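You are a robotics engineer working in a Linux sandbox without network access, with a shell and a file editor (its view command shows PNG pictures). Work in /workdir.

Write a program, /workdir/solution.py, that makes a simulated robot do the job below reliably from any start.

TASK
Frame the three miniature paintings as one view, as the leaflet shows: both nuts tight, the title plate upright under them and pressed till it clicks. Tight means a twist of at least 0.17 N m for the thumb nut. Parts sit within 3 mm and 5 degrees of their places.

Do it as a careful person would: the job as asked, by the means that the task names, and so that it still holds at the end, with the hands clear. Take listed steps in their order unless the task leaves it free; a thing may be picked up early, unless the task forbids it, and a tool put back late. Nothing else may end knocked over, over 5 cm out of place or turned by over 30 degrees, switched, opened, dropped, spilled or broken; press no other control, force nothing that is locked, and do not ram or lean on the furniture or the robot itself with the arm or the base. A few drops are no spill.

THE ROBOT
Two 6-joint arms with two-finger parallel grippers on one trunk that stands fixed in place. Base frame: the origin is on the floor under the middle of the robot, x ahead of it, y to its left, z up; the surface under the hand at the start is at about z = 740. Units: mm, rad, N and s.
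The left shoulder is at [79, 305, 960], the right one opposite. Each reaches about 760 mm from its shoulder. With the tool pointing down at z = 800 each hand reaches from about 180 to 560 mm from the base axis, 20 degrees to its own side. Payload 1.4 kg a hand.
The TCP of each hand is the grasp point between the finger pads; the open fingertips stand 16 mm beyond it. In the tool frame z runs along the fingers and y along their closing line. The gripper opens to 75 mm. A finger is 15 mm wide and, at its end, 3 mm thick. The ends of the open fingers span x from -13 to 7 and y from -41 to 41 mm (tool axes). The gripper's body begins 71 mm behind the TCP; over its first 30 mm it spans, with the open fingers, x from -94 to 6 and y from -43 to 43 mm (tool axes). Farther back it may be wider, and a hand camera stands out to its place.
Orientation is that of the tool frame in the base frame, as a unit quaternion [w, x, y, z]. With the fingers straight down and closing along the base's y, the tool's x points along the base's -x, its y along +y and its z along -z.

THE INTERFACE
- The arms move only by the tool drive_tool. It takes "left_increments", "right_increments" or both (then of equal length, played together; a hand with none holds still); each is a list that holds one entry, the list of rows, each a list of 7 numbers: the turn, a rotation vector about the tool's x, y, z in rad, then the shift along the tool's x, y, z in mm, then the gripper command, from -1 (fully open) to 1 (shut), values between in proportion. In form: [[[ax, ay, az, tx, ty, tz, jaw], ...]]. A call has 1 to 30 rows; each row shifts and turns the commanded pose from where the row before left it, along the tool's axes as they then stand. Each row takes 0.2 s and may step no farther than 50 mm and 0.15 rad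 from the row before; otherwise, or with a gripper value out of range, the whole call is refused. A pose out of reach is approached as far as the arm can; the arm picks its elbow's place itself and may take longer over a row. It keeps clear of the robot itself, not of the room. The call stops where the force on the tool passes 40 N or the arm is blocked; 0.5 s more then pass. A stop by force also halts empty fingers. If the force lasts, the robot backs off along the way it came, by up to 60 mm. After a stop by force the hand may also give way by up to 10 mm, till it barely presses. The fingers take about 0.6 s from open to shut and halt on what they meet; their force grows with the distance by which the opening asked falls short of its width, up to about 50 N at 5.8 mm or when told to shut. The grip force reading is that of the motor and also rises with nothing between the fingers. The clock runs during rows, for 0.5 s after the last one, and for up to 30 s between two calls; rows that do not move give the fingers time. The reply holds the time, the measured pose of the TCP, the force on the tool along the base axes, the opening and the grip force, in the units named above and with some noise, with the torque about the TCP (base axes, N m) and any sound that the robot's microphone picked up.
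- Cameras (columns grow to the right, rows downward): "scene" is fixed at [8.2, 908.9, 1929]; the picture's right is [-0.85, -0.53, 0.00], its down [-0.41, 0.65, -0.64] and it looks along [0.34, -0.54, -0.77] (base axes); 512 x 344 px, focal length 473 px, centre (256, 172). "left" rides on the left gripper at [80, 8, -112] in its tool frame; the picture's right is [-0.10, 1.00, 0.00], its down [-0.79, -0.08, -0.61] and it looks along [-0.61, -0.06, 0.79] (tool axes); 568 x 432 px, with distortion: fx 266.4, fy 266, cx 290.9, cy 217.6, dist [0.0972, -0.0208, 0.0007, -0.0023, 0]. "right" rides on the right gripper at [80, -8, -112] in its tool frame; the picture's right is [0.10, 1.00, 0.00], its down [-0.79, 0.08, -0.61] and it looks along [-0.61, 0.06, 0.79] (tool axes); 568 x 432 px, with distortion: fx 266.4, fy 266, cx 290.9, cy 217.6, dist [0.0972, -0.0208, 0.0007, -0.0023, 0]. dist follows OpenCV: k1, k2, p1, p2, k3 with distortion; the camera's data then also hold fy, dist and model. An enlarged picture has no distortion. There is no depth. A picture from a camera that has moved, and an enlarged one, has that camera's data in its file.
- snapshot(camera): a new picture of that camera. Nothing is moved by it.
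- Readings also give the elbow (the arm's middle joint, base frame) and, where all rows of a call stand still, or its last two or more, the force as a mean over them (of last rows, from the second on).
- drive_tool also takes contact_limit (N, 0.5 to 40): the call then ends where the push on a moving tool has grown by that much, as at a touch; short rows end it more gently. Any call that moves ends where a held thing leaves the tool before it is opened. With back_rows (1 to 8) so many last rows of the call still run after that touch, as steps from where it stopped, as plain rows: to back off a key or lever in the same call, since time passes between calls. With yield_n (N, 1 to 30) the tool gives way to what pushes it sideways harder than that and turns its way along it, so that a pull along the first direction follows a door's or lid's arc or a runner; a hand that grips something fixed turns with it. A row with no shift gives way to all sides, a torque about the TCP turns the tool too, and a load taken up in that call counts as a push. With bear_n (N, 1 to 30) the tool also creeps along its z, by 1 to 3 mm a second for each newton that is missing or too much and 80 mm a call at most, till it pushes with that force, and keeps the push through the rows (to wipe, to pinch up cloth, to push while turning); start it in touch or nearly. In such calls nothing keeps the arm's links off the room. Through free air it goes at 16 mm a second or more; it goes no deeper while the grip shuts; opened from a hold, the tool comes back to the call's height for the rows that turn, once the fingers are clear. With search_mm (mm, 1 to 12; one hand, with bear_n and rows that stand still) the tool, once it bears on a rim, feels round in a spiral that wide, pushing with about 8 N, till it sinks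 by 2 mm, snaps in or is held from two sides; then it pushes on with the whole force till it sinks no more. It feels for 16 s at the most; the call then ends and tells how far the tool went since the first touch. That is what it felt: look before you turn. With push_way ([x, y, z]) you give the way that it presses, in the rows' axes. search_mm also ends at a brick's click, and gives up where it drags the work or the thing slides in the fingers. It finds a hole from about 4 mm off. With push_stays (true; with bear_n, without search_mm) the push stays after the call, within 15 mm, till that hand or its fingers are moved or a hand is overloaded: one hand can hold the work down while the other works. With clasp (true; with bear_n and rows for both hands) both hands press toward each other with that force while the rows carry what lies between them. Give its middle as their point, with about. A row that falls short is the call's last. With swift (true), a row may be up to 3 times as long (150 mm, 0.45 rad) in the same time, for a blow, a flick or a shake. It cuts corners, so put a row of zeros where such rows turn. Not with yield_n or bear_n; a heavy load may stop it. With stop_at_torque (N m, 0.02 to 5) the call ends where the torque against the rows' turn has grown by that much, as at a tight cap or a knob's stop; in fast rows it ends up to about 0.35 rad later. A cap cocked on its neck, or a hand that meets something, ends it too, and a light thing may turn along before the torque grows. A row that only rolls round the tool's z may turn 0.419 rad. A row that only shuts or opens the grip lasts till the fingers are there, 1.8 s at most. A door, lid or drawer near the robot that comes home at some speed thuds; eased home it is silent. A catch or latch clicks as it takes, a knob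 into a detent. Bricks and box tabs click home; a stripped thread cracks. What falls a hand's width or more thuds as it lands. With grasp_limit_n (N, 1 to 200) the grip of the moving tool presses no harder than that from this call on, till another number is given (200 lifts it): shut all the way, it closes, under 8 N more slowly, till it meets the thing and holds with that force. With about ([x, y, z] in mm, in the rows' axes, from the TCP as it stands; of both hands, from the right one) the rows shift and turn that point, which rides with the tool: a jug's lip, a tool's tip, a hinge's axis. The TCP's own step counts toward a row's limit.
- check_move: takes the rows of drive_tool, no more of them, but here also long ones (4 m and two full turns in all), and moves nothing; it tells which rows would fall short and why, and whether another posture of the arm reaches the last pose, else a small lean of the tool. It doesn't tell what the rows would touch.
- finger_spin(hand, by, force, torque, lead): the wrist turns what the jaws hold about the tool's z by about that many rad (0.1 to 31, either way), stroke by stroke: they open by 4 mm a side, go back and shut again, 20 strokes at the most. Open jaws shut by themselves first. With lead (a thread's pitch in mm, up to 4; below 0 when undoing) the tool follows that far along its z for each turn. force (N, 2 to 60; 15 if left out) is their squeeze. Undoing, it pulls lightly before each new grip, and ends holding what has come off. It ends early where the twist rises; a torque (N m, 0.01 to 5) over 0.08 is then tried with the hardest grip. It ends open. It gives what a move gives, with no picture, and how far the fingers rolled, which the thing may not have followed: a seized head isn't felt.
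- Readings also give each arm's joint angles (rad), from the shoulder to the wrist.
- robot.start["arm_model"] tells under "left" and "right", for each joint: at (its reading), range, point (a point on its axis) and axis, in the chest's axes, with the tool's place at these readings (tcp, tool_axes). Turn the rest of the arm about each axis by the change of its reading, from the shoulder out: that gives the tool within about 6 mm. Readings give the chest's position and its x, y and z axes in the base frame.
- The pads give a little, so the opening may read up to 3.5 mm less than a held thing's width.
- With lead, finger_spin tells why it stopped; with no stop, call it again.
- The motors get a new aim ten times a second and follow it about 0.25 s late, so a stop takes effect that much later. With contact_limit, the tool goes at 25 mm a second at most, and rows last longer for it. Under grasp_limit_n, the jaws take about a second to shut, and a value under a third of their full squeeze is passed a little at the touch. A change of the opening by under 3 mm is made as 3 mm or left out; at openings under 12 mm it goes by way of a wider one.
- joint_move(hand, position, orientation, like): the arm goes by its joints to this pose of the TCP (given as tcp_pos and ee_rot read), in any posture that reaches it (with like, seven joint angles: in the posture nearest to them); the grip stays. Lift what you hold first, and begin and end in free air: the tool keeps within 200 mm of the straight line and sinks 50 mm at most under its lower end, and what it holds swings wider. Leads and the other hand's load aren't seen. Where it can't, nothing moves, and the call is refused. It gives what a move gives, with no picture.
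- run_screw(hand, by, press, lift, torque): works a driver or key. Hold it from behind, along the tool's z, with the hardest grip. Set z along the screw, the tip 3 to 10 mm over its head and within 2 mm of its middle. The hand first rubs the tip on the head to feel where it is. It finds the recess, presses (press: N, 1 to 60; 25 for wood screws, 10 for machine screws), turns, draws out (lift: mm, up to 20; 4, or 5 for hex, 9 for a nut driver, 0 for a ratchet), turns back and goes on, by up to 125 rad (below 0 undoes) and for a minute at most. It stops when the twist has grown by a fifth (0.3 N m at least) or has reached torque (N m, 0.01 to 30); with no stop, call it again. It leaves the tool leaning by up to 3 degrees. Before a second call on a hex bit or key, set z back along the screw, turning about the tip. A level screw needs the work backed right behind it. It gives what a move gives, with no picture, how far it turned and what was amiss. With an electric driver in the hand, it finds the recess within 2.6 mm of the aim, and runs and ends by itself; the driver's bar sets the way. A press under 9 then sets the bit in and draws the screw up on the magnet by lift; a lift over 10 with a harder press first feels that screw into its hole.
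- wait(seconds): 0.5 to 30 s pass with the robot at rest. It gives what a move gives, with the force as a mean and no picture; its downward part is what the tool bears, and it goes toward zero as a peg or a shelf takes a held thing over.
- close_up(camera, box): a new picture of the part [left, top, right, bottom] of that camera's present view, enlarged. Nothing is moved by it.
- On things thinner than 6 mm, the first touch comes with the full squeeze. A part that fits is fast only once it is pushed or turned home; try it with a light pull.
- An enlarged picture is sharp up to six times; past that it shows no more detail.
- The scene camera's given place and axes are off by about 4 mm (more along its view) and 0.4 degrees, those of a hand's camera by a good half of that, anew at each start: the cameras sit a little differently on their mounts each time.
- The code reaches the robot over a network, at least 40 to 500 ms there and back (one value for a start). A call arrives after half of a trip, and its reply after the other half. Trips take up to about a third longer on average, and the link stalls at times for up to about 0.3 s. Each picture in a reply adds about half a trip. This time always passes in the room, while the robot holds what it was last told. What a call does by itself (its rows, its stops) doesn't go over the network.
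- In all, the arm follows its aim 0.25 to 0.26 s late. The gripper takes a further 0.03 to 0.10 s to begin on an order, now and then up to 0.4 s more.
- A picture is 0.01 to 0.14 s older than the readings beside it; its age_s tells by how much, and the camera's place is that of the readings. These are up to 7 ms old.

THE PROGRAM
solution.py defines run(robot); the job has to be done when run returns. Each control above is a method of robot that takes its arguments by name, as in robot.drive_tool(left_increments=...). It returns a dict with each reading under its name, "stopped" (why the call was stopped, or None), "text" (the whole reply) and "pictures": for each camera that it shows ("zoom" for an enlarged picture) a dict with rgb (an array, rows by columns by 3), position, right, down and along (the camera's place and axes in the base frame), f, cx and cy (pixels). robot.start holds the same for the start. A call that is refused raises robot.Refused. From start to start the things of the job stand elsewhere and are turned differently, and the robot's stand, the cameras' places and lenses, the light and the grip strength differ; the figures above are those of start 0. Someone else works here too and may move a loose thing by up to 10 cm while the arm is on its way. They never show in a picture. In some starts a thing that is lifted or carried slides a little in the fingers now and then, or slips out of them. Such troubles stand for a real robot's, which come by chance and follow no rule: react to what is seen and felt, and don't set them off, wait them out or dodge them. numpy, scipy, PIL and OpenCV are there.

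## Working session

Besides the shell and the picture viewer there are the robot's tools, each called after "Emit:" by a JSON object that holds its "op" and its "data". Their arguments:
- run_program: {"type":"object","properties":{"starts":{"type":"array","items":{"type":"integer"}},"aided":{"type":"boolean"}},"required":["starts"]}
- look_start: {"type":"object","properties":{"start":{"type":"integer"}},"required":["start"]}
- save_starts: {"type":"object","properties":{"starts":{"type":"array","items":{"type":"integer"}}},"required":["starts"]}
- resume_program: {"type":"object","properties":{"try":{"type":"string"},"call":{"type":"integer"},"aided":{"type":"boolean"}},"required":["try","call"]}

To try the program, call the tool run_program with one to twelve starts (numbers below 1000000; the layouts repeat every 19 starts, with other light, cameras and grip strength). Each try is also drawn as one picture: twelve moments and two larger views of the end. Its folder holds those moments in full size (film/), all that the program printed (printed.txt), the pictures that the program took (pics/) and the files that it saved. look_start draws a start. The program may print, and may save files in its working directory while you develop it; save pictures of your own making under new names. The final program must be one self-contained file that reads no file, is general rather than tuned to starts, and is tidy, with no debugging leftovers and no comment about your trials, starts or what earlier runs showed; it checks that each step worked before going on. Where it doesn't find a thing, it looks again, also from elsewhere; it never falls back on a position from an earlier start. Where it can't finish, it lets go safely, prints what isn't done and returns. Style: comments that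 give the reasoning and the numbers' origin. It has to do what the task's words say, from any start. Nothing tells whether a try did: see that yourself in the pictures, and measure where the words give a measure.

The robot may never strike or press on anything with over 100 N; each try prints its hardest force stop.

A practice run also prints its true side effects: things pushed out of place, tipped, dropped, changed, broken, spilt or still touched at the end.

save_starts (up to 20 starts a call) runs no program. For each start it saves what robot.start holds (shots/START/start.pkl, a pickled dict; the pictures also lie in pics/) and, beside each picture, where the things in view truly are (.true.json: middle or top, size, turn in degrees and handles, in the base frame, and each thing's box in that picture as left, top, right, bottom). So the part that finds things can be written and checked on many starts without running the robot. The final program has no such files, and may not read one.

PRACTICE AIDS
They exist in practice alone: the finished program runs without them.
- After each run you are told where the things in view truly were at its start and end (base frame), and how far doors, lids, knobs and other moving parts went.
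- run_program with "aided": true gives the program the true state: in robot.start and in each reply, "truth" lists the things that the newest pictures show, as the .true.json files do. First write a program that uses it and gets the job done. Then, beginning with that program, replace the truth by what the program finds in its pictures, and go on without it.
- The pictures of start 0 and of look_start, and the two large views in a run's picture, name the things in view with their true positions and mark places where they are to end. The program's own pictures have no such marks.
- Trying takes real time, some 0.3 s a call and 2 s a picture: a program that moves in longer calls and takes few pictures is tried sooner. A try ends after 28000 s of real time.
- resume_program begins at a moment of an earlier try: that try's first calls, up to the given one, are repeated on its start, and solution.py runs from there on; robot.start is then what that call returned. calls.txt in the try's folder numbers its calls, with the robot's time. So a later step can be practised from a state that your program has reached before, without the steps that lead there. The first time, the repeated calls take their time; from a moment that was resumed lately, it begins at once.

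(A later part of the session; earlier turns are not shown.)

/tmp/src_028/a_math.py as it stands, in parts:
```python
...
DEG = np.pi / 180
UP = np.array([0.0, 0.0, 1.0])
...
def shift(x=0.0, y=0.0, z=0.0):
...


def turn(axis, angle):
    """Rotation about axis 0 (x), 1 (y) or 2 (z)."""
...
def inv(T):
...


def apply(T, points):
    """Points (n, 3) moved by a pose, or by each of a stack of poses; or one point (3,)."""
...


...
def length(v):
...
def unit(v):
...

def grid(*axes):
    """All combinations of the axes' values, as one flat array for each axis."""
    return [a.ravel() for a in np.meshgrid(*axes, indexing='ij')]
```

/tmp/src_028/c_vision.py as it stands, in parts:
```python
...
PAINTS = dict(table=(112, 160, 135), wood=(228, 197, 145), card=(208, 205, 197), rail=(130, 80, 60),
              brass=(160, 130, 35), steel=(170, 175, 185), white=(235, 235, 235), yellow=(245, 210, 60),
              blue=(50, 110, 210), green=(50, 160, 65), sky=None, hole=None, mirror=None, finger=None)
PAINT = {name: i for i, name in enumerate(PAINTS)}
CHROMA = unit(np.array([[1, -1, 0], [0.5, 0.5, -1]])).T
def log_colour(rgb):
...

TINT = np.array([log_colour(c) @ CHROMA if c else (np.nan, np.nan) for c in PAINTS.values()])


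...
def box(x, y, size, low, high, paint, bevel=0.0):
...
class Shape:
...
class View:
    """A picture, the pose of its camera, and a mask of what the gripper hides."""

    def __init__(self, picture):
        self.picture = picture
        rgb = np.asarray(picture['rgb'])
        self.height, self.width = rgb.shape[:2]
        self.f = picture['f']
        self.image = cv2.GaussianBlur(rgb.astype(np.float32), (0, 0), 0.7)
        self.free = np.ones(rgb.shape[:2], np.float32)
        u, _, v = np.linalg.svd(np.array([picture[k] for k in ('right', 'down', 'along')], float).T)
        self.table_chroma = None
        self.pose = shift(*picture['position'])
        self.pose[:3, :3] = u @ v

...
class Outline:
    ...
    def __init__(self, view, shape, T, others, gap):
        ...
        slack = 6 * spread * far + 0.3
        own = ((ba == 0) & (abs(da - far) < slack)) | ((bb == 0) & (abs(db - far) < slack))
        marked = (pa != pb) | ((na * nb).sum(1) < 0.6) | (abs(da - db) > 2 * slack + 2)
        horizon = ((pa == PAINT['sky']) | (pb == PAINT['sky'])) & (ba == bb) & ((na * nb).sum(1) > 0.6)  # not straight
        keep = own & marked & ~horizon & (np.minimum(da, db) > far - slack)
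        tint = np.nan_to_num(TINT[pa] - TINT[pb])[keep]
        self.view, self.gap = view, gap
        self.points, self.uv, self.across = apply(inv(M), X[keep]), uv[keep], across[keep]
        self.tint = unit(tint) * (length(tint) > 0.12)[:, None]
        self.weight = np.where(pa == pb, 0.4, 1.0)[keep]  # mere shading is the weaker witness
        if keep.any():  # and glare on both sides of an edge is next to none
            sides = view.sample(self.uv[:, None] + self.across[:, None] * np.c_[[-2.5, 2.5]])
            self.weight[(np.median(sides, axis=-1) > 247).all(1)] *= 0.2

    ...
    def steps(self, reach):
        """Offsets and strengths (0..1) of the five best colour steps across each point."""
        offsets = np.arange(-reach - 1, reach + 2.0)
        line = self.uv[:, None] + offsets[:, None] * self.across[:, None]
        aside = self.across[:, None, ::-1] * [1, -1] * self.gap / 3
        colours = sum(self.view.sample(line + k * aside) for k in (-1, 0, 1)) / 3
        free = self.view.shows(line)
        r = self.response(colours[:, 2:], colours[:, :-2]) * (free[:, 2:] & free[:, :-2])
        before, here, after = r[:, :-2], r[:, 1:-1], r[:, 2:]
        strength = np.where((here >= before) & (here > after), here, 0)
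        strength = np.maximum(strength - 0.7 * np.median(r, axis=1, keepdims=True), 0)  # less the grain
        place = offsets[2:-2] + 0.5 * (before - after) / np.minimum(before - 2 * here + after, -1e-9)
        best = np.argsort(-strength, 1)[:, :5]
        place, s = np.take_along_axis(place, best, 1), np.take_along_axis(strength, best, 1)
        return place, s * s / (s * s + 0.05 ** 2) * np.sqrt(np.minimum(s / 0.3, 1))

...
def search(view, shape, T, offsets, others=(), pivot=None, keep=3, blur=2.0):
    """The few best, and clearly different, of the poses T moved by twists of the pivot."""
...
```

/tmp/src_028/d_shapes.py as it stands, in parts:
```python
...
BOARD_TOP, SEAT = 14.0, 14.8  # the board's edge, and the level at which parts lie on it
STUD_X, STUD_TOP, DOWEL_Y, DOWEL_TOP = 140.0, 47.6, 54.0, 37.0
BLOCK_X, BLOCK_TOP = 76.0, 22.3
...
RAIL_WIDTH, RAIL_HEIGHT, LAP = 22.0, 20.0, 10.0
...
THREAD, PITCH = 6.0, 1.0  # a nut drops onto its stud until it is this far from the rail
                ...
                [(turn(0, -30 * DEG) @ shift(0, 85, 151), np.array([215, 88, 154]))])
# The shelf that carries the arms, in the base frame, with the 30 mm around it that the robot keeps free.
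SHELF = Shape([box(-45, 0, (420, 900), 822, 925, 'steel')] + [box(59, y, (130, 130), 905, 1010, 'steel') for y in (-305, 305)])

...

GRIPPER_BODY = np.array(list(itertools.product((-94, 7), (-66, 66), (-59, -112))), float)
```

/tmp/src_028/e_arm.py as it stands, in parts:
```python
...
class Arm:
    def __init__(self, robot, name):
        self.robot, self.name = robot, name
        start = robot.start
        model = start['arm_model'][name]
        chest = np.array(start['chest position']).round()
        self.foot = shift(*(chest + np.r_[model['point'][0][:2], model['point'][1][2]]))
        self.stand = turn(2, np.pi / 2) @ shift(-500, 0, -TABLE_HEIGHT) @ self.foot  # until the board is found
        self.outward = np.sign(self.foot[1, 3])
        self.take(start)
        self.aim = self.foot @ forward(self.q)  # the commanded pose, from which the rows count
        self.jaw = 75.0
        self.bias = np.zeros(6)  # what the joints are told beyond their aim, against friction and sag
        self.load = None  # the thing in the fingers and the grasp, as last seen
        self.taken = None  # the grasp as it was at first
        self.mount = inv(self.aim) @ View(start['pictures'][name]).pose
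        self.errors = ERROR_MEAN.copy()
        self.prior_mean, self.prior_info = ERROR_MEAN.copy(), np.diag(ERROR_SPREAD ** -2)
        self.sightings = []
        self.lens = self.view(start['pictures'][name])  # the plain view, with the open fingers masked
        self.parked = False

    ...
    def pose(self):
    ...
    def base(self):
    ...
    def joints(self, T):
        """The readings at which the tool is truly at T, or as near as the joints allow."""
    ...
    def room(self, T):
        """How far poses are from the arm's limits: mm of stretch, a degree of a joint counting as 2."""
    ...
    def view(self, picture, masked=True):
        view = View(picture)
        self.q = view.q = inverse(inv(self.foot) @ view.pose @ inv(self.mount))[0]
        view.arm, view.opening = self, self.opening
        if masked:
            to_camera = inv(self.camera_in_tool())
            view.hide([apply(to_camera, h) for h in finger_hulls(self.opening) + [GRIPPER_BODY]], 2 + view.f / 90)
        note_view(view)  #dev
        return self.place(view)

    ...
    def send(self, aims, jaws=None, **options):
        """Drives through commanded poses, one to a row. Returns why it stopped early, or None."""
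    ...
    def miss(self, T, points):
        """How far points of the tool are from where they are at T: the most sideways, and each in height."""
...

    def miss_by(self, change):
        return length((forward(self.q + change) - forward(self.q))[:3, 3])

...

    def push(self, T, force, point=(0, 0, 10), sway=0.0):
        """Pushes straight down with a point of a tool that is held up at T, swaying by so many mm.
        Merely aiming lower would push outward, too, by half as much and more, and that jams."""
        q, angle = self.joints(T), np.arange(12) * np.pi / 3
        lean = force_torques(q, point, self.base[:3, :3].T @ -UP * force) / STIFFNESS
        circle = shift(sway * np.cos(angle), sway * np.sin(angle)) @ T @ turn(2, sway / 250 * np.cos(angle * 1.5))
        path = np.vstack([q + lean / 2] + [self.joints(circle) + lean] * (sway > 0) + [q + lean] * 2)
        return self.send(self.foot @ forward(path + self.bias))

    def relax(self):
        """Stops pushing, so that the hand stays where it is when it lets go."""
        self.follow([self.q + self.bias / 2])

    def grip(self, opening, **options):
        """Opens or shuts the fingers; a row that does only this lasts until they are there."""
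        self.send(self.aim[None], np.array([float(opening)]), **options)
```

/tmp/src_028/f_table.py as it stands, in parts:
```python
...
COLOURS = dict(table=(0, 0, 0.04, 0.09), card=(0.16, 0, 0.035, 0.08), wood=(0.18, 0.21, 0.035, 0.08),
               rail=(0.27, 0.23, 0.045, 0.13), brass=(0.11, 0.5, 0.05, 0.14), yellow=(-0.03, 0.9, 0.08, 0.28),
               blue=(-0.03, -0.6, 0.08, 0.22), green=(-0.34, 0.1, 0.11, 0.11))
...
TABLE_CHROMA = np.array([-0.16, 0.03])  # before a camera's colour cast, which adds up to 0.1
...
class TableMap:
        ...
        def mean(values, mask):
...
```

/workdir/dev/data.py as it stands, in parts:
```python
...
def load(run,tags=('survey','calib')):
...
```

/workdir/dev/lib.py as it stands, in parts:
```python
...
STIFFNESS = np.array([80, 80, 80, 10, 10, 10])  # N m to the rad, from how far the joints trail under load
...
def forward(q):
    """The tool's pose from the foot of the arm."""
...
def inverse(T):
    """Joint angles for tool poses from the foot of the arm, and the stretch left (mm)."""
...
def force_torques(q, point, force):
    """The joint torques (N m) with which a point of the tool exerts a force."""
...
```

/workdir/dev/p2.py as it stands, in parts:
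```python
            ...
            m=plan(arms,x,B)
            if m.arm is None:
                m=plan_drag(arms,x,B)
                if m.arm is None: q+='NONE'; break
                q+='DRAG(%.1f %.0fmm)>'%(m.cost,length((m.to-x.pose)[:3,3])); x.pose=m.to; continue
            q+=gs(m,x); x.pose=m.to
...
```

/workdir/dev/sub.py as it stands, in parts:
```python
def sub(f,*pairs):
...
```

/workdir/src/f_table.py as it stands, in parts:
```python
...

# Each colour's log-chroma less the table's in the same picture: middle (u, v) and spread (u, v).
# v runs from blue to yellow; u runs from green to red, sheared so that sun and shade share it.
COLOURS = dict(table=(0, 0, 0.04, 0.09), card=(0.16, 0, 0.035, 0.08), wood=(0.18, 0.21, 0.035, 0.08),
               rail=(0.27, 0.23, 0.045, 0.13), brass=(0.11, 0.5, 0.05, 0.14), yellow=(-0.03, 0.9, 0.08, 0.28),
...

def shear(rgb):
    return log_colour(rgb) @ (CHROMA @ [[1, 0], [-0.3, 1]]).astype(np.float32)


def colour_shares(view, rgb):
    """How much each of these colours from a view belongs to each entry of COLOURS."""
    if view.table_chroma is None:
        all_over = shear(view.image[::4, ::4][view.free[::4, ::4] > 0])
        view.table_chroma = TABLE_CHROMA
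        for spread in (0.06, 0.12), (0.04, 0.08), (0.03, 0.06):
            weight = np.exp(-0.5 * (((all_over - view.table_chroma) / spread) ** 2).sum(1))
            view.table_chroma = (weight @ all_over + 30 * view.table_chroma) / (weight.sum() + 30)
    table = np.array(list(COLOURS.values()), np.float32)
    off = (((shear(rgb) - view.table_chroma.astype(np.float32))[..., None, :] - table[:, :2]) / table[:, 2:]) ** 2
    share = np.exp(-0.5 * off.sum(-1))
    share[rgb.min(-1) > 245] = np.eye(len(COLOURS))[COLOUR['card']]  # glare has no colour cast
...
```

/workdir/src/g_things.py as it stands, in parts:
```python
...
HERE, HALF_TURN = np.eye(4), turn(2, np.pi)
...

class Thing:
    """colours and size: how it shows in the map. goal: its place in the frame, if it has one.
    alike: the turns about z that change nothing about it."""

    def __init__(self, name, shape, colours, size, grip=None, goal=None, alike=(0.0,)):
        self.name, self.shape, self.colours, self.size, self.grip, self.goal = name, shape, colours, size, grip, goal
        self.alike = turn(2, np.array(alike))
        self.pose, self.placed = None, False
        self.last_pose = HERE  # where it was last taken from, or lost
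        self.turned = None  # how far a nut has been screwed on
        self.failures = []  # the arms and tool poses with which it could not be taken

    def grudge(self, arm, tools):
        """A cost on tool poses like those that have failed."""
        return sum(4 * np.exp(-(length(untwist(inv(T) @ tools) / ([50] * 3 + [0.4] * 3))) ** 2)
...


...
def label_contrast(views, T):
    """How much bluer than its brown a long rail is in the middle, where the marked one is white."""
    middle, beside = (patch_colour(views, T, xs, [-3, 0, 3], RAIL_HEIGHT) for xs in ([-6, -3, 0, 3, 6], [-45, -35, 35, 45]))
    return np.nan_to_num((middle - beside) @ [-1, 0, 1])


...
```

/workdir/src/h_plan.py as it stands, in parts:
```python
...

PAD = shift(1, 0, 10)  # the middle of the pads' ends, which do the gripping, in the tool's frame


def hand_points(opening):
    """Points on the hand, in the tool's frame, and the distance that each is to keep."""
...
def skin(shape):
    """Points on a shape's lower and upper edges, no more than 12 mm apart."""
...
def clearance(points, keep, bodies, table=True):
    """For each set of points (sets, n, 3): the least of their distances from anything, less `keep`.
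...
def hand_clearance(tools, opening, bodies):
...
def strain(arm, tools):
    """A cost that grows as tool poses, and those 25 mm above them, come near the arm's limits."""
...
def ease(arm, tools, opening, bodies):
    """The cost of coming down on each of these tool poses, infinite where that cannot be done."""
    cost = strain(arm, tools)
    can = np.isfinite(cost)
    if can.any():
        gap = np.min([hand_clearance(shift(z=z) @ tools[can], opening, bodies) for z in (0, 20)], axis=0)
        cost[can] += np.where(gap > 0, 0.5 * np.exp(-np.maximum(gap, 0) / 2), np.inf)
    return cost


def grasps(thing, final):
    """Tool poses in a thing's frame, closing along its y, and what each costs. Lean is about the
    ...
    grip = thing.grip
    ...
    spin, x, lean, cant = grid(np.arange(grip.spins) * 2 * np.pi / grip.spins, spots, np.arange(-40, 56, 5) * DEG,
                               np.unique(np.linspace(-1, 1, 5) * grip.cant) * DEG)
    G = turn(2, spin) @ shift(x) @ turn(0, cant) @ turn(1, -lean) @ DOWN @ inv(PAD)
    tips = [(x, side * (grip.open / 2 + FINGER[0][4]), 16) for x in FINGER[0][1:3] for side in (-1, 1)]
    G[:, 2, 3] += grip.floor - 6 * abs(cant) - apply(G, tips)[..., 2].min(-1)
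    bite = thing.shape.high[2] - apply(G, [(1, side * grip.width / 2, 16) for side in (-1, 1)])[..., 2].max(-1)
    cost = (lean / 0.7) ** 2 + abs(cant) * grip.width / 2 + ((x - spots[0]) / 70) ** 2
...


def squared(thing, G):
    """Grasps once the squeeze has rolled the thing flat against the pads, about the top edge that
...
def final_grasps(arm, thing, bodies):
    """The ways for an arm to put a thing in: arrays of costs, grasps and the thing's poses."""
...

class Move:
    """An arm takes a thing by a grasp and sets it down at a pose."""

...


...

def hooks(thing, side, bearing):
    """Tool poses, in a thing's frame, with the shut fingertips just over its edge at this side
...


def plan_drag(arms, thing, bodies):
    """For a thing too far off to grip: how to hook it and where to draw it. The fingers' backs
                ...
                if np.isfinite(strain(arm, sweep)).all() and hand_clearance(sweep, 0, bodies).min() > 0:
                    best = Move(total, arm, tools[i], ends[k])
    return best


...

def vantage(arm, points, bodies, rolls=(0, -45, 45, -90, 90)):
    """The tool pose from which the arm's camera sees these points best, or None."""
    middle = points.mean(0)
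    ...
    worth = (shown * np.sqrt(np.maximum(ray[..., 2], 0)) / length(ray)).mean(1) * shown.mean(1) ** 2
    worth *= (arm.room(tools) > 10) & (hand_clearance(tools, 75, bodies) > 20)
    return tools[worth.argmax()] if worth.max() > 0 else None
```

```bash
cd /workdir && cat > /tmp/e2.py <<'E'
from sub import sub
sub('src/a_math.py',
('''def grid(*axes):''','''def slid(T, eye, point, rise):
    """T moved along the line of sight from an eye through a point, till it is higher by so much."""
    return shift(*(point - eye) * rise / (point - eye)[2]) @ T


def grid(*axes):'''))

sub('src/c_vision.py',
('''TINT = np.array([log_colour(c) @ CHROMA if c else (np.nan, np.nan) for c in PAINTS.values()])
''','''def shear(rgb):
    """Log-chroma (u, v). v runs from blue to yellow; u from green to red, sheared so that sun and shade share it."""
    return log_colour(rgb) @ (CHROMA @ [[1, 0], [-0.3, 1]]).astype(np.float32)


TINT = np.array([log_colour(c) @ CHROMA if c else (np.nan, np.nan) for c in PAINTS.values()])
WARM = [PAINT[name] for name in ('wood', 'card', 'rail')]  # these never look as green as the table
'''),
('''    def __init__(self, picture):
        self.picture = picture
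''','''    def __init__(self, picture, arm=None):
        self.picture, self.arm = picture, arm
'''),
('''        self.tint = unit(tint) * (length(tint) > 0.12)[:, None]
''','''        self.tint = unit(tint) * (length(tint) > 0.12)[:, None]
        on_table = (pa == PAINT['table']) | (pb == PAINT['table'])
        self.warm_side = (on_table * (1 * np.isin(pa, WARM) - np.isin(pb, WARM)))[keep]
'''),
('''        before, here, after = r[:, :-2], r[:, 1:-1], r[:, 2:]
        strength = np.where((here >= before) & (here > after), here, 0)
''','''        before, here, after = r[:, :-2], r[:, 1:-1], r[:, 2:]
        strength = np.where((here >= before) & (here > after), here, 0)
        if self.view.arm.table_green is not None:  # a shadow's edge or a plank's joint has the table on both sides
            warmth = np.clip((shear(colours)[..., 0] - self.view.arm.table_green) / 0.06, 0.1, 1)
            side = self.warm_side[:, None]
            strength *= np.where(side > 0, warmth[:, 4:], np.where(side < 0, warmth[:, :-4], 1))
'''))

sub('src/f_table.py',
('''# Each colour's log-chroma less the table's in the same picture: middle (u, v) and spread (u, v).
# v runs from blue to yellow; u runs from green to red, sheared so that sun and shade share it.
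''','''# Each colour's log-chroma less the table's in the same picture: middle (u, v) and spread (u, v).
'''),
('''def shear(rgb):
    return log_colour(rgb) @ (CHROMA @ [[1, 0], [-0.3, 1]]).astype(np.float32)


def colour_shares(view, rgb):
    """How much each of these colours from a view belongs to each entry of COLOURS."""
    if view.table_chroma is None:
        all_over = shear(view.image[::4, ::4][view.free[::4, ::4] > 0])
        view.table_chroma = TABLE_CHROMA
        for spread in (0.06, 0.12), (0.04, 0.08), (0.03, 0.06):
            weight = np.exp(-0.5 * (((all_over - view.table_chroma) / spread) ** 2).sum(1))
            view.table_chroma = (weight @ all_over + 30 * view.table_chroma) / (weight.sum() + 30)
    table = np.array(list(COLOURS.values()), np.float32)
    off = (((shear(rgb) - view.table_chroma.astype(np.float32))[..., None, :] - table[:, :2]) / table[:, 2:]) ** 2
''','''def table_chroma(view):
    """The table's colour in a view: the commonest one near to what is expected."""
    all_over, chroma = shear(view.image[::4, ::4][view.free[::4, ::4] > 0]), TABLE_CHROMA
    for spread in (0.06, 0.12), (0.04, 0.08), (0.03, 0.06):
        weight = np.exp(-0.5 * (((all_over - chroma) / spread) ** 2).sum(1))
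        chroma = (weight @ all_over + 30 * chroma) / (weight.sum() + 30)
    return chroma.astype(np.float32)


def colour_shares(view, rgb):
    """How much each of these colours from a view belongs to each entry of COLOURS."""
    table = np.array(list(COLOURS.values()), np.float32)
    off = (((shear(rgb) - table_chroma(view))[..., None, :] - table[:, :2]) / table[:, 2:]) ** 2
'''))
sub('src/c_vision.py',("        self.table_chroma = None\n",""))

sub('src/d_shapes.py',
('''# The shelf that carries the arms, in the base frame, with the 30 mm around it that the robot keeps free.
SHELF = Shape([box(-45, 0, (420, 900), 822, 925, 'steel')]''','''# The shelf that carries the arms, in the base frame, with the room around it that the robot keeps free.
SHELF = Shape([box(-22, 0, (420, 900), 822, 925, 'steel')]'''))

sub('src/e_arm.py',
('''        self.taken = None  # the grasp as it was at first
''','''        self.taken = None  # the grasp as it was at first: with the thing squared by the pads, and without
        self.table_green = None  # the table's hue in this arm's camera
'''),
('''        view = View(picture)
        self.q = view.q = inverse(inv(self.foot) @ view.pose @ inv(self.mount))[0]
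        view.arm, view.opening = self, self.opening
''','''        view = View(picture, self)
        self.q = view.q = inverse(inv(self.foot) @ view.pose @ inv(self.mount))[0]
        view.opening = self.opening
'''),
('''    def miss_by(self, change):''','''    def height(self, T):
        """How much higher the pads are than at T."""
        return self.miss(T, [PAD[:3, 3]])[1][0]

    def miss_by(self, change):'''))
s=open('src/e_arm.py').read()
a,b=s.index('    def push('),s.index('    def relax(')
s=s[:a]+'''    def push(self, T, force, point=(0, 0, 10), sway=0.0):
        """Pushes straight down with a point of a tool that is held up at T. Merely aiming lower
        would push outward, too, by half as much and more, and that jams.
        With a sway (mm) the hand circles and turns to and fro meanwhile, to feel for an opening.
        The soft arm drags a part along only while it presses lightly, so the push grows from nothing."""
        q = self.joints(T)
        lean = force_torques(q, point, self.base[:3, :3].T @ -UP * force) / STIFFNESS
        path = [q + lean / 2]
        if sway:
            angle, pads = np.arange(26) * 2 * np.pi / 7, shift(*apply(T, point))
            circle = shift(sway * np.cos(angle), sway * np.sin(angle)) @ pads @ turn(2, sway / 200 * np.sin(1.4 * angle)) @ inv(pads) @ T
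            path = self.joints(circle) + np.linspace(0, 1, len(angle))[:, None] * lean
        return self.send(self.foot @ forward(np.vstack([path, q + lean, q + lean]) + self.bias))

'''+s[b:]
open('src/e_arm.py','w').write(s)

sub('src/d_shapes.py',('''GRIPPER_BODY = ''','''PAD = shift(1, 0, 10)  # the middle of the pads' ends, which do the gripping
GRIPPER_BODY = '''))
sub('src/h_plan.py',('''PAD = shift(1, 0, 10)  # the middle of the pads' ends, which do the gripping, in the tool's frame


''',''),
('''    """The cost of coming down on each of these tool poses, infinite where that cannot be done."""''',
 '''    """The cost of coming down on each of these tool poses, infinite where that cannot be done.
    The arm is soft, so a fingertip may come down on something in the last 3 mm."""'''),
("for z in (0, 20)], axis=0)","for z in (3, 20)], axis=0)"),
("np.unique(np.linspace(-1, 1, 5) * grip.cant) * DEG)","np.unique(np.linspace(-1, 1, 7) * grip.cant) * DEG)"),
('''    G[:, 2, 3] += grip.floor - 6 * abs(cant) - apply(G, tips)[..., 2].min(-1)
''','''    # At the greatest cant the lower fingertip is pressed on the table, along which it then closes.
    G[:, 2, 3] += grip.floor - (grip.floor + 1.8) * abs(cant) / max(grip.cant * DEG, 1e-9) - apply(G, tips)[..., 2].min(-1)
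'''))
s=open('src/h_plan.py').read()
a,b=s.index('class Move'),s.index('def hooks(')
s=s[:a]+'''# An arm takes a thing by a grasp, at the cost `taking`, and sets it down at a pose.
Move = namedtuple('Move', 'cost taking arm grasp to final', defaults=(np.inf, np.inf, None, None, None, False))


def plan(arms, thing, bodies, holder=None):
    """The next move for a thing: straight into the frame, or to a spot on the table from which
    an arm can take it there more easily. It has no arm if the thing cannot be gripped.
    A thing that an arm holds already is given such a spot."""
    best, first, last = Move(), [], []

    def taking(arm, G):
        return ease(arm, thing.pose @ G, thing.grip.open, bodies + [(thing.shape, thing.pose)]) + thing.grudge(arm, thing.pose @ G)

    for arm in arms:
        putting, G, goals = final_grasps(arm, thing, bodies)
        can = np.isfinite(putting)
        if can.any():
            putting, G, goals = putting[can] + thing.grudge(arm, goals[can] @ G[can]), G[can], goals[can]
            last += [(putting[k], arm, G[k]) for k in np.argsort(putting)[:16 * thing.grip.spins:thing.grip.spins]]
            total = putting + taking(arm, G)
            k = total.argmin()
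            if not holder and total[k] < best.cost:
                best = Move(total[k], total[k] - putting[k], arm, G[k], goals[k], True)
        if not holder:
            G, cost = grasps(thing, False)
            cost += taking(arm, G)
            first += [(cost[k], arm, G[k]) for k in np.argsort(cost)[:120:4] if np.isfinite(cost[k])]
    if holder:
        return stage(thing, [(0, holder, holder.load[1])], last or [(0, holder, holder.load[1])], bodies, best)
    return best if thing.grip is PLATE_GRIP else stage(thing, first, last, bodies, best)  # the plate would topple off its pins


def stage(thing, first, last, bodies, best):
    """The move to the spot that suits one of the first grasps and one of the last, if that beats `best`.
    Both are lists of costs, arms and grasps."""
    first, last = sorted(first, key=lambda v: v[0])[:40], sorted(last, key=lambda v: v[0])[:24]
    detour = 2.5
    if not (first and last) or best.cost < first[0][0] + last[0][0] + detour + 0.5:
        return best
    x, y, angle = grid(np.arange(-480, 481, 30), np.arange(-290, 60, 25), np.arange(0, 2 * np.pi, np.pi / 9))
    spots = shift(x, y) @ turn(2, angle)
    gap = clearance(apply(spots, skin(thing.shape)), 0, bodies, table=False)
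    spots, cost = spots[gap > 14], detour + np.exp((14 - gap[gap > 14]) / 10)
    cost += length(spots[:, :3, 3] - thing.pose[:3, 3]) / 2000
    legs = [(c, arm, squared(thing, G)) for c, arm, G in first], last
    costs = [np.array([c + strain(arm, spots @ G) for c, arm, G in options]) for options in legs]
    cost += costs[0].min(0) + costs[1].min(0)
    order = np.argsort(cost)
    order = order[cost[order] < best.cost][:3000]
    for some in np.split(order, range(300, len(order), 300)) if len(order) else ():
        for options, table in zip(legs, costs):
            tools = spots[some] @ np.array([G for _, _, G in options])[table[:, some].argmin(0)]
            cost[some[hand_clearance(shift(z=3) @ tools, thing.grip.open + 6, bodies) < 0.3]] = np.inf
        k = some[cost[some].argmin()]
        if np.isfinite(cost[k]):
            return Move(cost[k], *first[costs[0][:, k].argmin()], spots[k])
    return best


'''+s[b:]
s=s.replace("best = Move(total, arm, tools[i], ends[k])","best = Move(total, total, arm, tools[i], ends[k])")
s=s.replace('''def vantage(arm, points, bodies, rolls=(0, -45, 45, -90, 90)):
    """The tool pose from which the arm's camera sees these points best, or None."""''','''def vantage(arm, points, bodies, rolls=(0, -45, 45, -90, 90), unlike=()):
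    """The tool pose from which the arm's camera sees these points best, and at a good angle to
    some other views; or None."""''')
s=s.replace('''    worth *= (arm.room(tools) > 10)''','''    for view in unlike:
        worth *= np.minimum(length(np.cross(unit(ray.mean(1)), unit(view.pose[:3, 3] - middle))), 0.8) ** 2
    worth *= (arm.room(tools) > 10)''')
open('src/h_plan.py','w').write(s)

s=open('src/g_things.py').read()
a,b=s.index('#   play  '),s.index('class Thing')
s=s[:a]+'''#   play          how far it may lie from its place once it is on its guides
Grip = namedtuple('Grip', 'width open floor bite spins spots final_spots cant roll entry guides play', defaults=(2.2,))
PAINTING_GRIP = Grip(50, 62, 4, 5, 2, (0, -12, 12, -22, 22), (0, -12, 12), 12, 12, BLOCK_TOP - SEAT, (-25, 25), 3.6)
# A long rail is put on with one of its holes in the camera's view, which ends 85 mm from the pads.
LONG_GRIP = Grip(22, 34, 4, 7, 2, (0, -30, 30, -60, 60, -90, 90, -115, 115), (-70, -85, -105), 24, 12,
                 DOWEL_TOP - SEAT, (-STUD_X, STUD_X))
SHORT_GRIP = Grip(22, 34, 4, 7, 2, (0, -18, 18, -34, 34, -52, 52), (0, -18, 18, -34), 24, 0, STUD_TOP - SEAT, (-30, 30))
NUT_GRIP = Grip(24, 40, 3.5, 4, 24, (0,), (0,), 0, 0, STUD_TOP - SEAT - RAIL_HEIGHT - THREAD, (0,))
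# The plate is held so high that the fingertips are still over the rail when its pins are in.
PLATE_GRIP = Grip(15, 27, 16.2, 1, 2, (0, -12, 12), (0, -8, 8), 0, 8, 6, (-17, 17))


'''+s[b:]
s=s.replace('''        self.last_pose = HERE  # where it was last taken from, or lost
        self.turned = None  # how far a nut has been screwed on
        self.failures = []  # the arms and tool poses with which it could not be taken
''','''        self.last_seen = np.zeros(3)  # where to look for it first once it is lost
        self.just_found = False  # nothing has happened since it was last searched for
        self.turned = None  # how far a nut has been screwed on
        self.failures = []  # the arms and tool poses with which it could not be taken or put in
''')
s=s.replace('''    """How much bluer than its brown a long rail is in the middle, where the marked one is white."""''','''    """How much bluer than its brown a long rail is in the middle, where the marked one is white; NaN if unseen."""''')
s=s.replace("return np.nan_to_num((middle - beside) @ [-1, 0, 1])","return (middle - beside) @ [-1, 0, 1]")
open('src/g_things.py','w').write(s)
sub('dev/p2.py',("""            if m.arm is None:
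                m=plan_drag(arms,x,B)
                if m.arm is None: q+='NONE'; break
                q+=""","""            d=plan_drag(arms,x,B) if m.taking>3.5 else Move()
            if m.arm is None and d.arm is None: q+='NONE'; break
            if d.cost<m.taking:
                m=d
                q+="""))
E
./py /tmp/e2.py && ./build.py lib && (./py dev/p2.py 0 1 2 3 4 5 6 7 8 9 > /tmp/o1 2>&1 & ./py dev/p2.py 10 11 12 13 14 15 16 17 18 > /tmp/o2 2>&1; wait; cat /tmp/o1 /tmp/o2 | python3 -c "
import sys,re
for l in sys.stdin:
    p=re.split(r' (?=[a-z][a-z]:)',l.strip()); print(p[0],' '.join(x for x in p[1:] if re.search('DRAG|NONE|ROLL| c',x)),l.split()[-1])")
```

```text
0 yp:l2.1(x-12 l-40 ROLL3/25) bp:r2.5(x0 l35 ROLL3/14) gp:l4.5(x-12 l-10)>r1.7(x0 l20 ROLL3/19) pr:DRAG(4.6 102mm)>l13.7(x0 l0 c-8)>r9.2(x-85 l-45 ROLL12/12) mr:r6.8(x105 l-40 c-16) pp:r5.9(x8 l-20 ROLL4/19) 9s 9s
1 pr:l3.8(x0 l0 c-8)>r0.1(x-70 l-5) lr:DRAG(5.2 162mm)>l1.2(x18 l-35) rr:DRAG(3.5 102mm)>r1.4(x18 l-40) 17s
2 bp:DRAG(4.4 114mm)>r0.9(x0 l10) pr:l4.1(x-105 l-45 ROLL6/21) mr:DRAG(6.8 162mm)>r2.6(x-85 l-15 c8) 11s
3 pr:l4.1(x0 l-5 c-8)>r0.1(x-70 l0) mr:DRAG(5.5 150mm)>r2.2(x-85 l-40) lr:DRAG(5.6 162mm)>l2.8(x-18 l-25 c8) 17s
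4 pr:l4.1(x0 l0)>r1.4(x-85 l-10 ROLL3/22) mr:DRAG(26.5 126mm)>r7.8(x-85 l-15 c24) 18s
5 pr:l4.0(x105 l-45 ROLL6/21) ln:DRAG(2.7 30mm)>l4.0(x0 l-45) 10s
6 pr:l6.9(x105 l-20 c24 ROLL3/30) rr:r3.4(x0 l0 c16) 8s
7 pr:DRAG(3.2 66mm)>l4.6(x0 l20 c-8)>r0.1(x70 l5) 18s
8 pr:l7.1(x0 l0 c-16)>r2.1(x85 l-35 ROLL3/23) mr:r6.0(x-70 l-15 c24) lr:DRAG(4.9 150mm)>l2.5(x18 l-25 c8) 12s
9 pr:l7.5(x105 l-45 c16 ROLL6/22) mr:r6.9(x-85 l-15 c24) 8s
10 pr:l3.1(x85 l-35 c-8) rr:r3.8(x0 l0 c-16) 9s
11 pr:l3.9(x-85 l-45 c8) mr:DRAG(4.1 150mm)>r1.7(x-70 l0 c8) 14s
12 pr:DRAG(6.6 78mm)>l7.2(x30 l-40 c-16)>r1.6(x85 l-20 ROLL3/23) mr:DRAG(19.3 126mm)>r3.9(x70 l-10 c16) 15s
13 pr:l3.3(x-105 l-45 ROLL3/18) 11s
14 pr:l9.9(x105 l-20 c-24 ROLL6/14) mr:DRAG(2.6 150mm)>r0.3(x70 l-5) lr:r9.1(x-52 l20 c-24)>l0.2(x18 l-10) 14s
15 mr:r2.5(x-85 l-25 c8) 14s
16 pr:l7.4(x-60 l10 c24)>r0.1(x70 l-5) 14s
17 bp:DRAG(2.0 30mm)>r2.9(x12 l-40) gp:l8.1(x22 l-40 c-4)>l0.9(x-12 l-30) 12s
18 gp:DRAG(15.9 30mm)>DRAG(15.7 30mm)>l8.5(x22 l5 c-12)>r0.0(x0 l0) ln:DRAG(2.6 30mm)>l3.6(x-0 l-45) 16s
```

```bash
cd /workdir; wc -l src/*.py dev/hooks.py exp/all.py; cat src/a_math.py src/b_kin.py
```

```text
    94 src/a_math.py
    68 src/b_kin.py
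   296 src/c_vision.py
    77 src/d_shapes.py
   247 src/e_arm.py
    88 src/f_table.py
   154 src/g_things.py
   297 src/h_plan.py
   162 src/i_bench.py
   408 src/j_job.py
    14 src/k_run.py
    78 dev/hooks.py
    15 exp/all.py
  1998 total
import itertools
import re
from collections import namedtuple

import cv2
import numpy as np
from scipy.spatial import ConvexHull
from scipy.spatial.transform import Rotation

# Units are mm, rad, N and s. Poses are 4x4 matrices; most helpers take stacks of them too.

DEG = np.pi / 180
UP = np.array([0.0, 0.0, 1.0])
DOWN = np.diag([-1.0, 1.0, -1.0, 1.0])  # the tool pointing down and closing along y


def shift(x=0.0, y=0.0, z=0.0):
    x, y, z = np.broadcast_arrays(x, y, z)
    T = np.tile(np.eye(4), x.shape + (1, 1))
    T[..., 0, 3], T[..., 1, 3], T[..., 2, 3] = x, y, z
    return T


def turn(axis, angle):
    """Rotation about axis 0 (x), 1 (y) or 2 (z)."""
    angle = np.asarray(angle, float)
    T = np.tile(np.eye(4), angle.shape + (1, 1))
    i, j = (axis + 1) % 3, (axis + 2) % 3
    T[..., i, i] = T[..., j, j] = np.cos(angle)
    T[..., j, i] = np.sin(angle)
    T[..., i, j] = -np.sin(angle)
    return T


def inv(T):
    out = np.array(T, float)
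    out[..., :3, :3] = np.swapaxes(T[..., :3, :3], -1, -2)
    out[..., :3, 3] = -np.einsum('...ji,...j->...i', T[..., :3, :3], T[..., :3, 3])
    return out


def apply(T, points):
    """Points (n, 3) moved by a pose, or by each of a stack of poses; or one point (3,)."""
    points = np.asarray(points, float)
    if points.ndim == 1:
        return T[..., :3, :3] @ points + T[..., :3, 3]
    return points @ np.swapaxes(T[..., :3, :3], -1, -2) + T[..., None, :3, 3]


def twist(d):
    """The pose of six numbers: a shift and a rotation vector."""
    d = np.asarray(d, float)
    T = shift(d[..., 0], d[..., 1], d[..., 2])
    T[..., :3, :3] = Rotation.from_rotvec(d[..., 3:]).as_matrix()
    return T


def untwist(T):
    return np.concatenate([T[..., :3, 3], Rotation.from_matrix(T[..., :3, :3]).as_rotvec()], -1)


def length(v):
    return np.linalg.norm(v, axis=-1)


def unit(v):
    return v / (length(v)[..., None] + 1e-12)


def wrap(angle):
    return (angle + np.pi) % (2 * np.pi) - np.pi


def heading(T):
    return np.arctan2(T[..., 1, 0], T[..., 0, 0])


def tilt(T):
    return np.arccos(np.clip(T[..., 2, 2], -1, 1))


def levelled(T):
    """A pose that is nearly flat on the table, laid quite flat on it."""
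    return shift(T[0, 3], T[1, 3]) @ turn(2, heading(T)) if T[2, 3] < 4 and tilt(T) < 0.06 else T


def slid(T, eye, point, rise):
    """T moved along the line of sight from an eye through a point, till it is higher by so much."""
    return shift(*(point - eye) * rise / (point - eye)[2]) @ T


def grid(*axes):
    """All combinations of the axes' values, as one flat array for each axis."""
    return [a.ravel() for a in np.meshgrid(*axes, indexing='ij')]
# ---------------------------------------------------------------------------------------------
# The arm's geometry. Link lengths and joint ranges are those of robot.start['arm_model'].
# Joints: base turn, shoulder, elbow, wrist pitch, wrist swing, roll.

UPPER_ARM = 264.0
FOREARM, FOREARM_BEND = np.hypot(245.0, 60.0), np.arctan2(60.0, 245.0)
STRETCH = UPPER_ARM + FOREARM
JOINT_AXES = (2, 1, 1, 1, 0, 2)
JOINT_LOW = np.array([-2.5, -1.53, 0.04, -1.53, -1.53, -2.055])
JOINT_HIGH = np.array([2.5, 2.05, 3.05, 1.53, 1.53, 2.055])
LINKS = [np.eye(4), shift(20), shift(z=UPPER_ARM) @ turn(1, -np.pi / 2),
         shift(245, 0, 60) @ turn(1, -np.pi / 2), shift(z=-74), np.eye(4)]
FLANGE = shift(-44, 0, -166.3) @ DOWN
STIFFNESS = np.array([80, 80, 80, 10, 10, 10])  # N m to the rad, from how far the joints trail under load
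# Rough link masses (joint, centre, kg) of such an arm; they only give the sag its pattern.
MASSES = [(1, (0, 0, 132), 1.47), (2, (122, 0, 55), 0.98), (3, (0, 0, -55), 0.47),
          (4, (0, 0, -30), 0.4), (5, (-10, 0, -80), 0.8)]


def joint_frames(q):
    frames, T = [], np.eye(4)
    for j in range(6):
        T = T @ LINKS[j] @ turn(JOINT_AXES[j], q[..., j])
        frames.append(T)
    return frames


def forward(q):
    """The tool's pose from the foot of the arm."""
    return joint_frames(q)[-1] @ FLANGE


def inverse(T):
    """Joint angles for tool poses from the foot of the arm, and the stretch left (mm)."""
    R = T[..., :3, :3]
    wrist = T[..., :3, 3] - 44 * R[..., 0] - 166.3 * R[..., 2]
    base = np.arctan2(wrist[..., 1], wrist[..., 0])
    local = turn(2, -base) @ T
    swing = np.arcsin(np.clip(local[..., 1, 2], -1, 1))
    pitch = np.arctan2(local[..., 0, 2], -local[..., 2, 2])
    roll = heading(turn(0, -swing) @ turn(1, pitch) @ local @ DOWN)
    out = length(wrist[..., :2]) - 20 - 74 * np.sin(pitch)
    up = wrist[..., 2] + 74 * np.cos(pitch)
    far = np.hypot(out, up)
    d = np.clip(far, 20, STRETCH - 1e-6)
    rise = np.arccos((UPPER_ARM ** 2 + d * d - FOREARM ** 2) / (2 * UPPER_ARM * d))
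    bend = np.arccos((UPPER_ARM ** 2 + FOREARM ** 2 - d * d) / (2 * UPPER_ARM * FOREARM))
    shoulder = np.pi / 2 - np.arctan2(up, out) - rise
    elbow = np.pi - bend + FOREARM_BEND
    q = np.stack([base, shoulder, elbow, np.pi - pitch - shoulder - elbow, swing, roll], -1)
    return q, STRETCH - far


def force_torques(q, point, force):
    """The joint torques (N m) with which a point of the tool exerts a force."""
    place = apply(forward(q), point)
    return np.array([np.cross(T[:3, axis], place - T[:3, 3]) @ force for T, axis in zip(joint_frames(q), JOINT_AXES)]) / 1000


def weight_torques(q):
    """The torque (N m) that the arm's own weight puts on each joint."""
    frames, torques = joint_frames(q), np.zeros(q.shape)
    for link, centre, mass in MASSES:
        place = apply(frames[link], centre)
        for j in range(1, link + 1):
            lever, axis = place - frames[j][..., :3, 3], frames[j][..., :3, JOINT_AXES[j]]
            torques[..., j] += 9.81e-3 * mass * (lever[..., 0] * axis[..., 1] - lever[..., 1] * axis[..., 0])
    return torques
```

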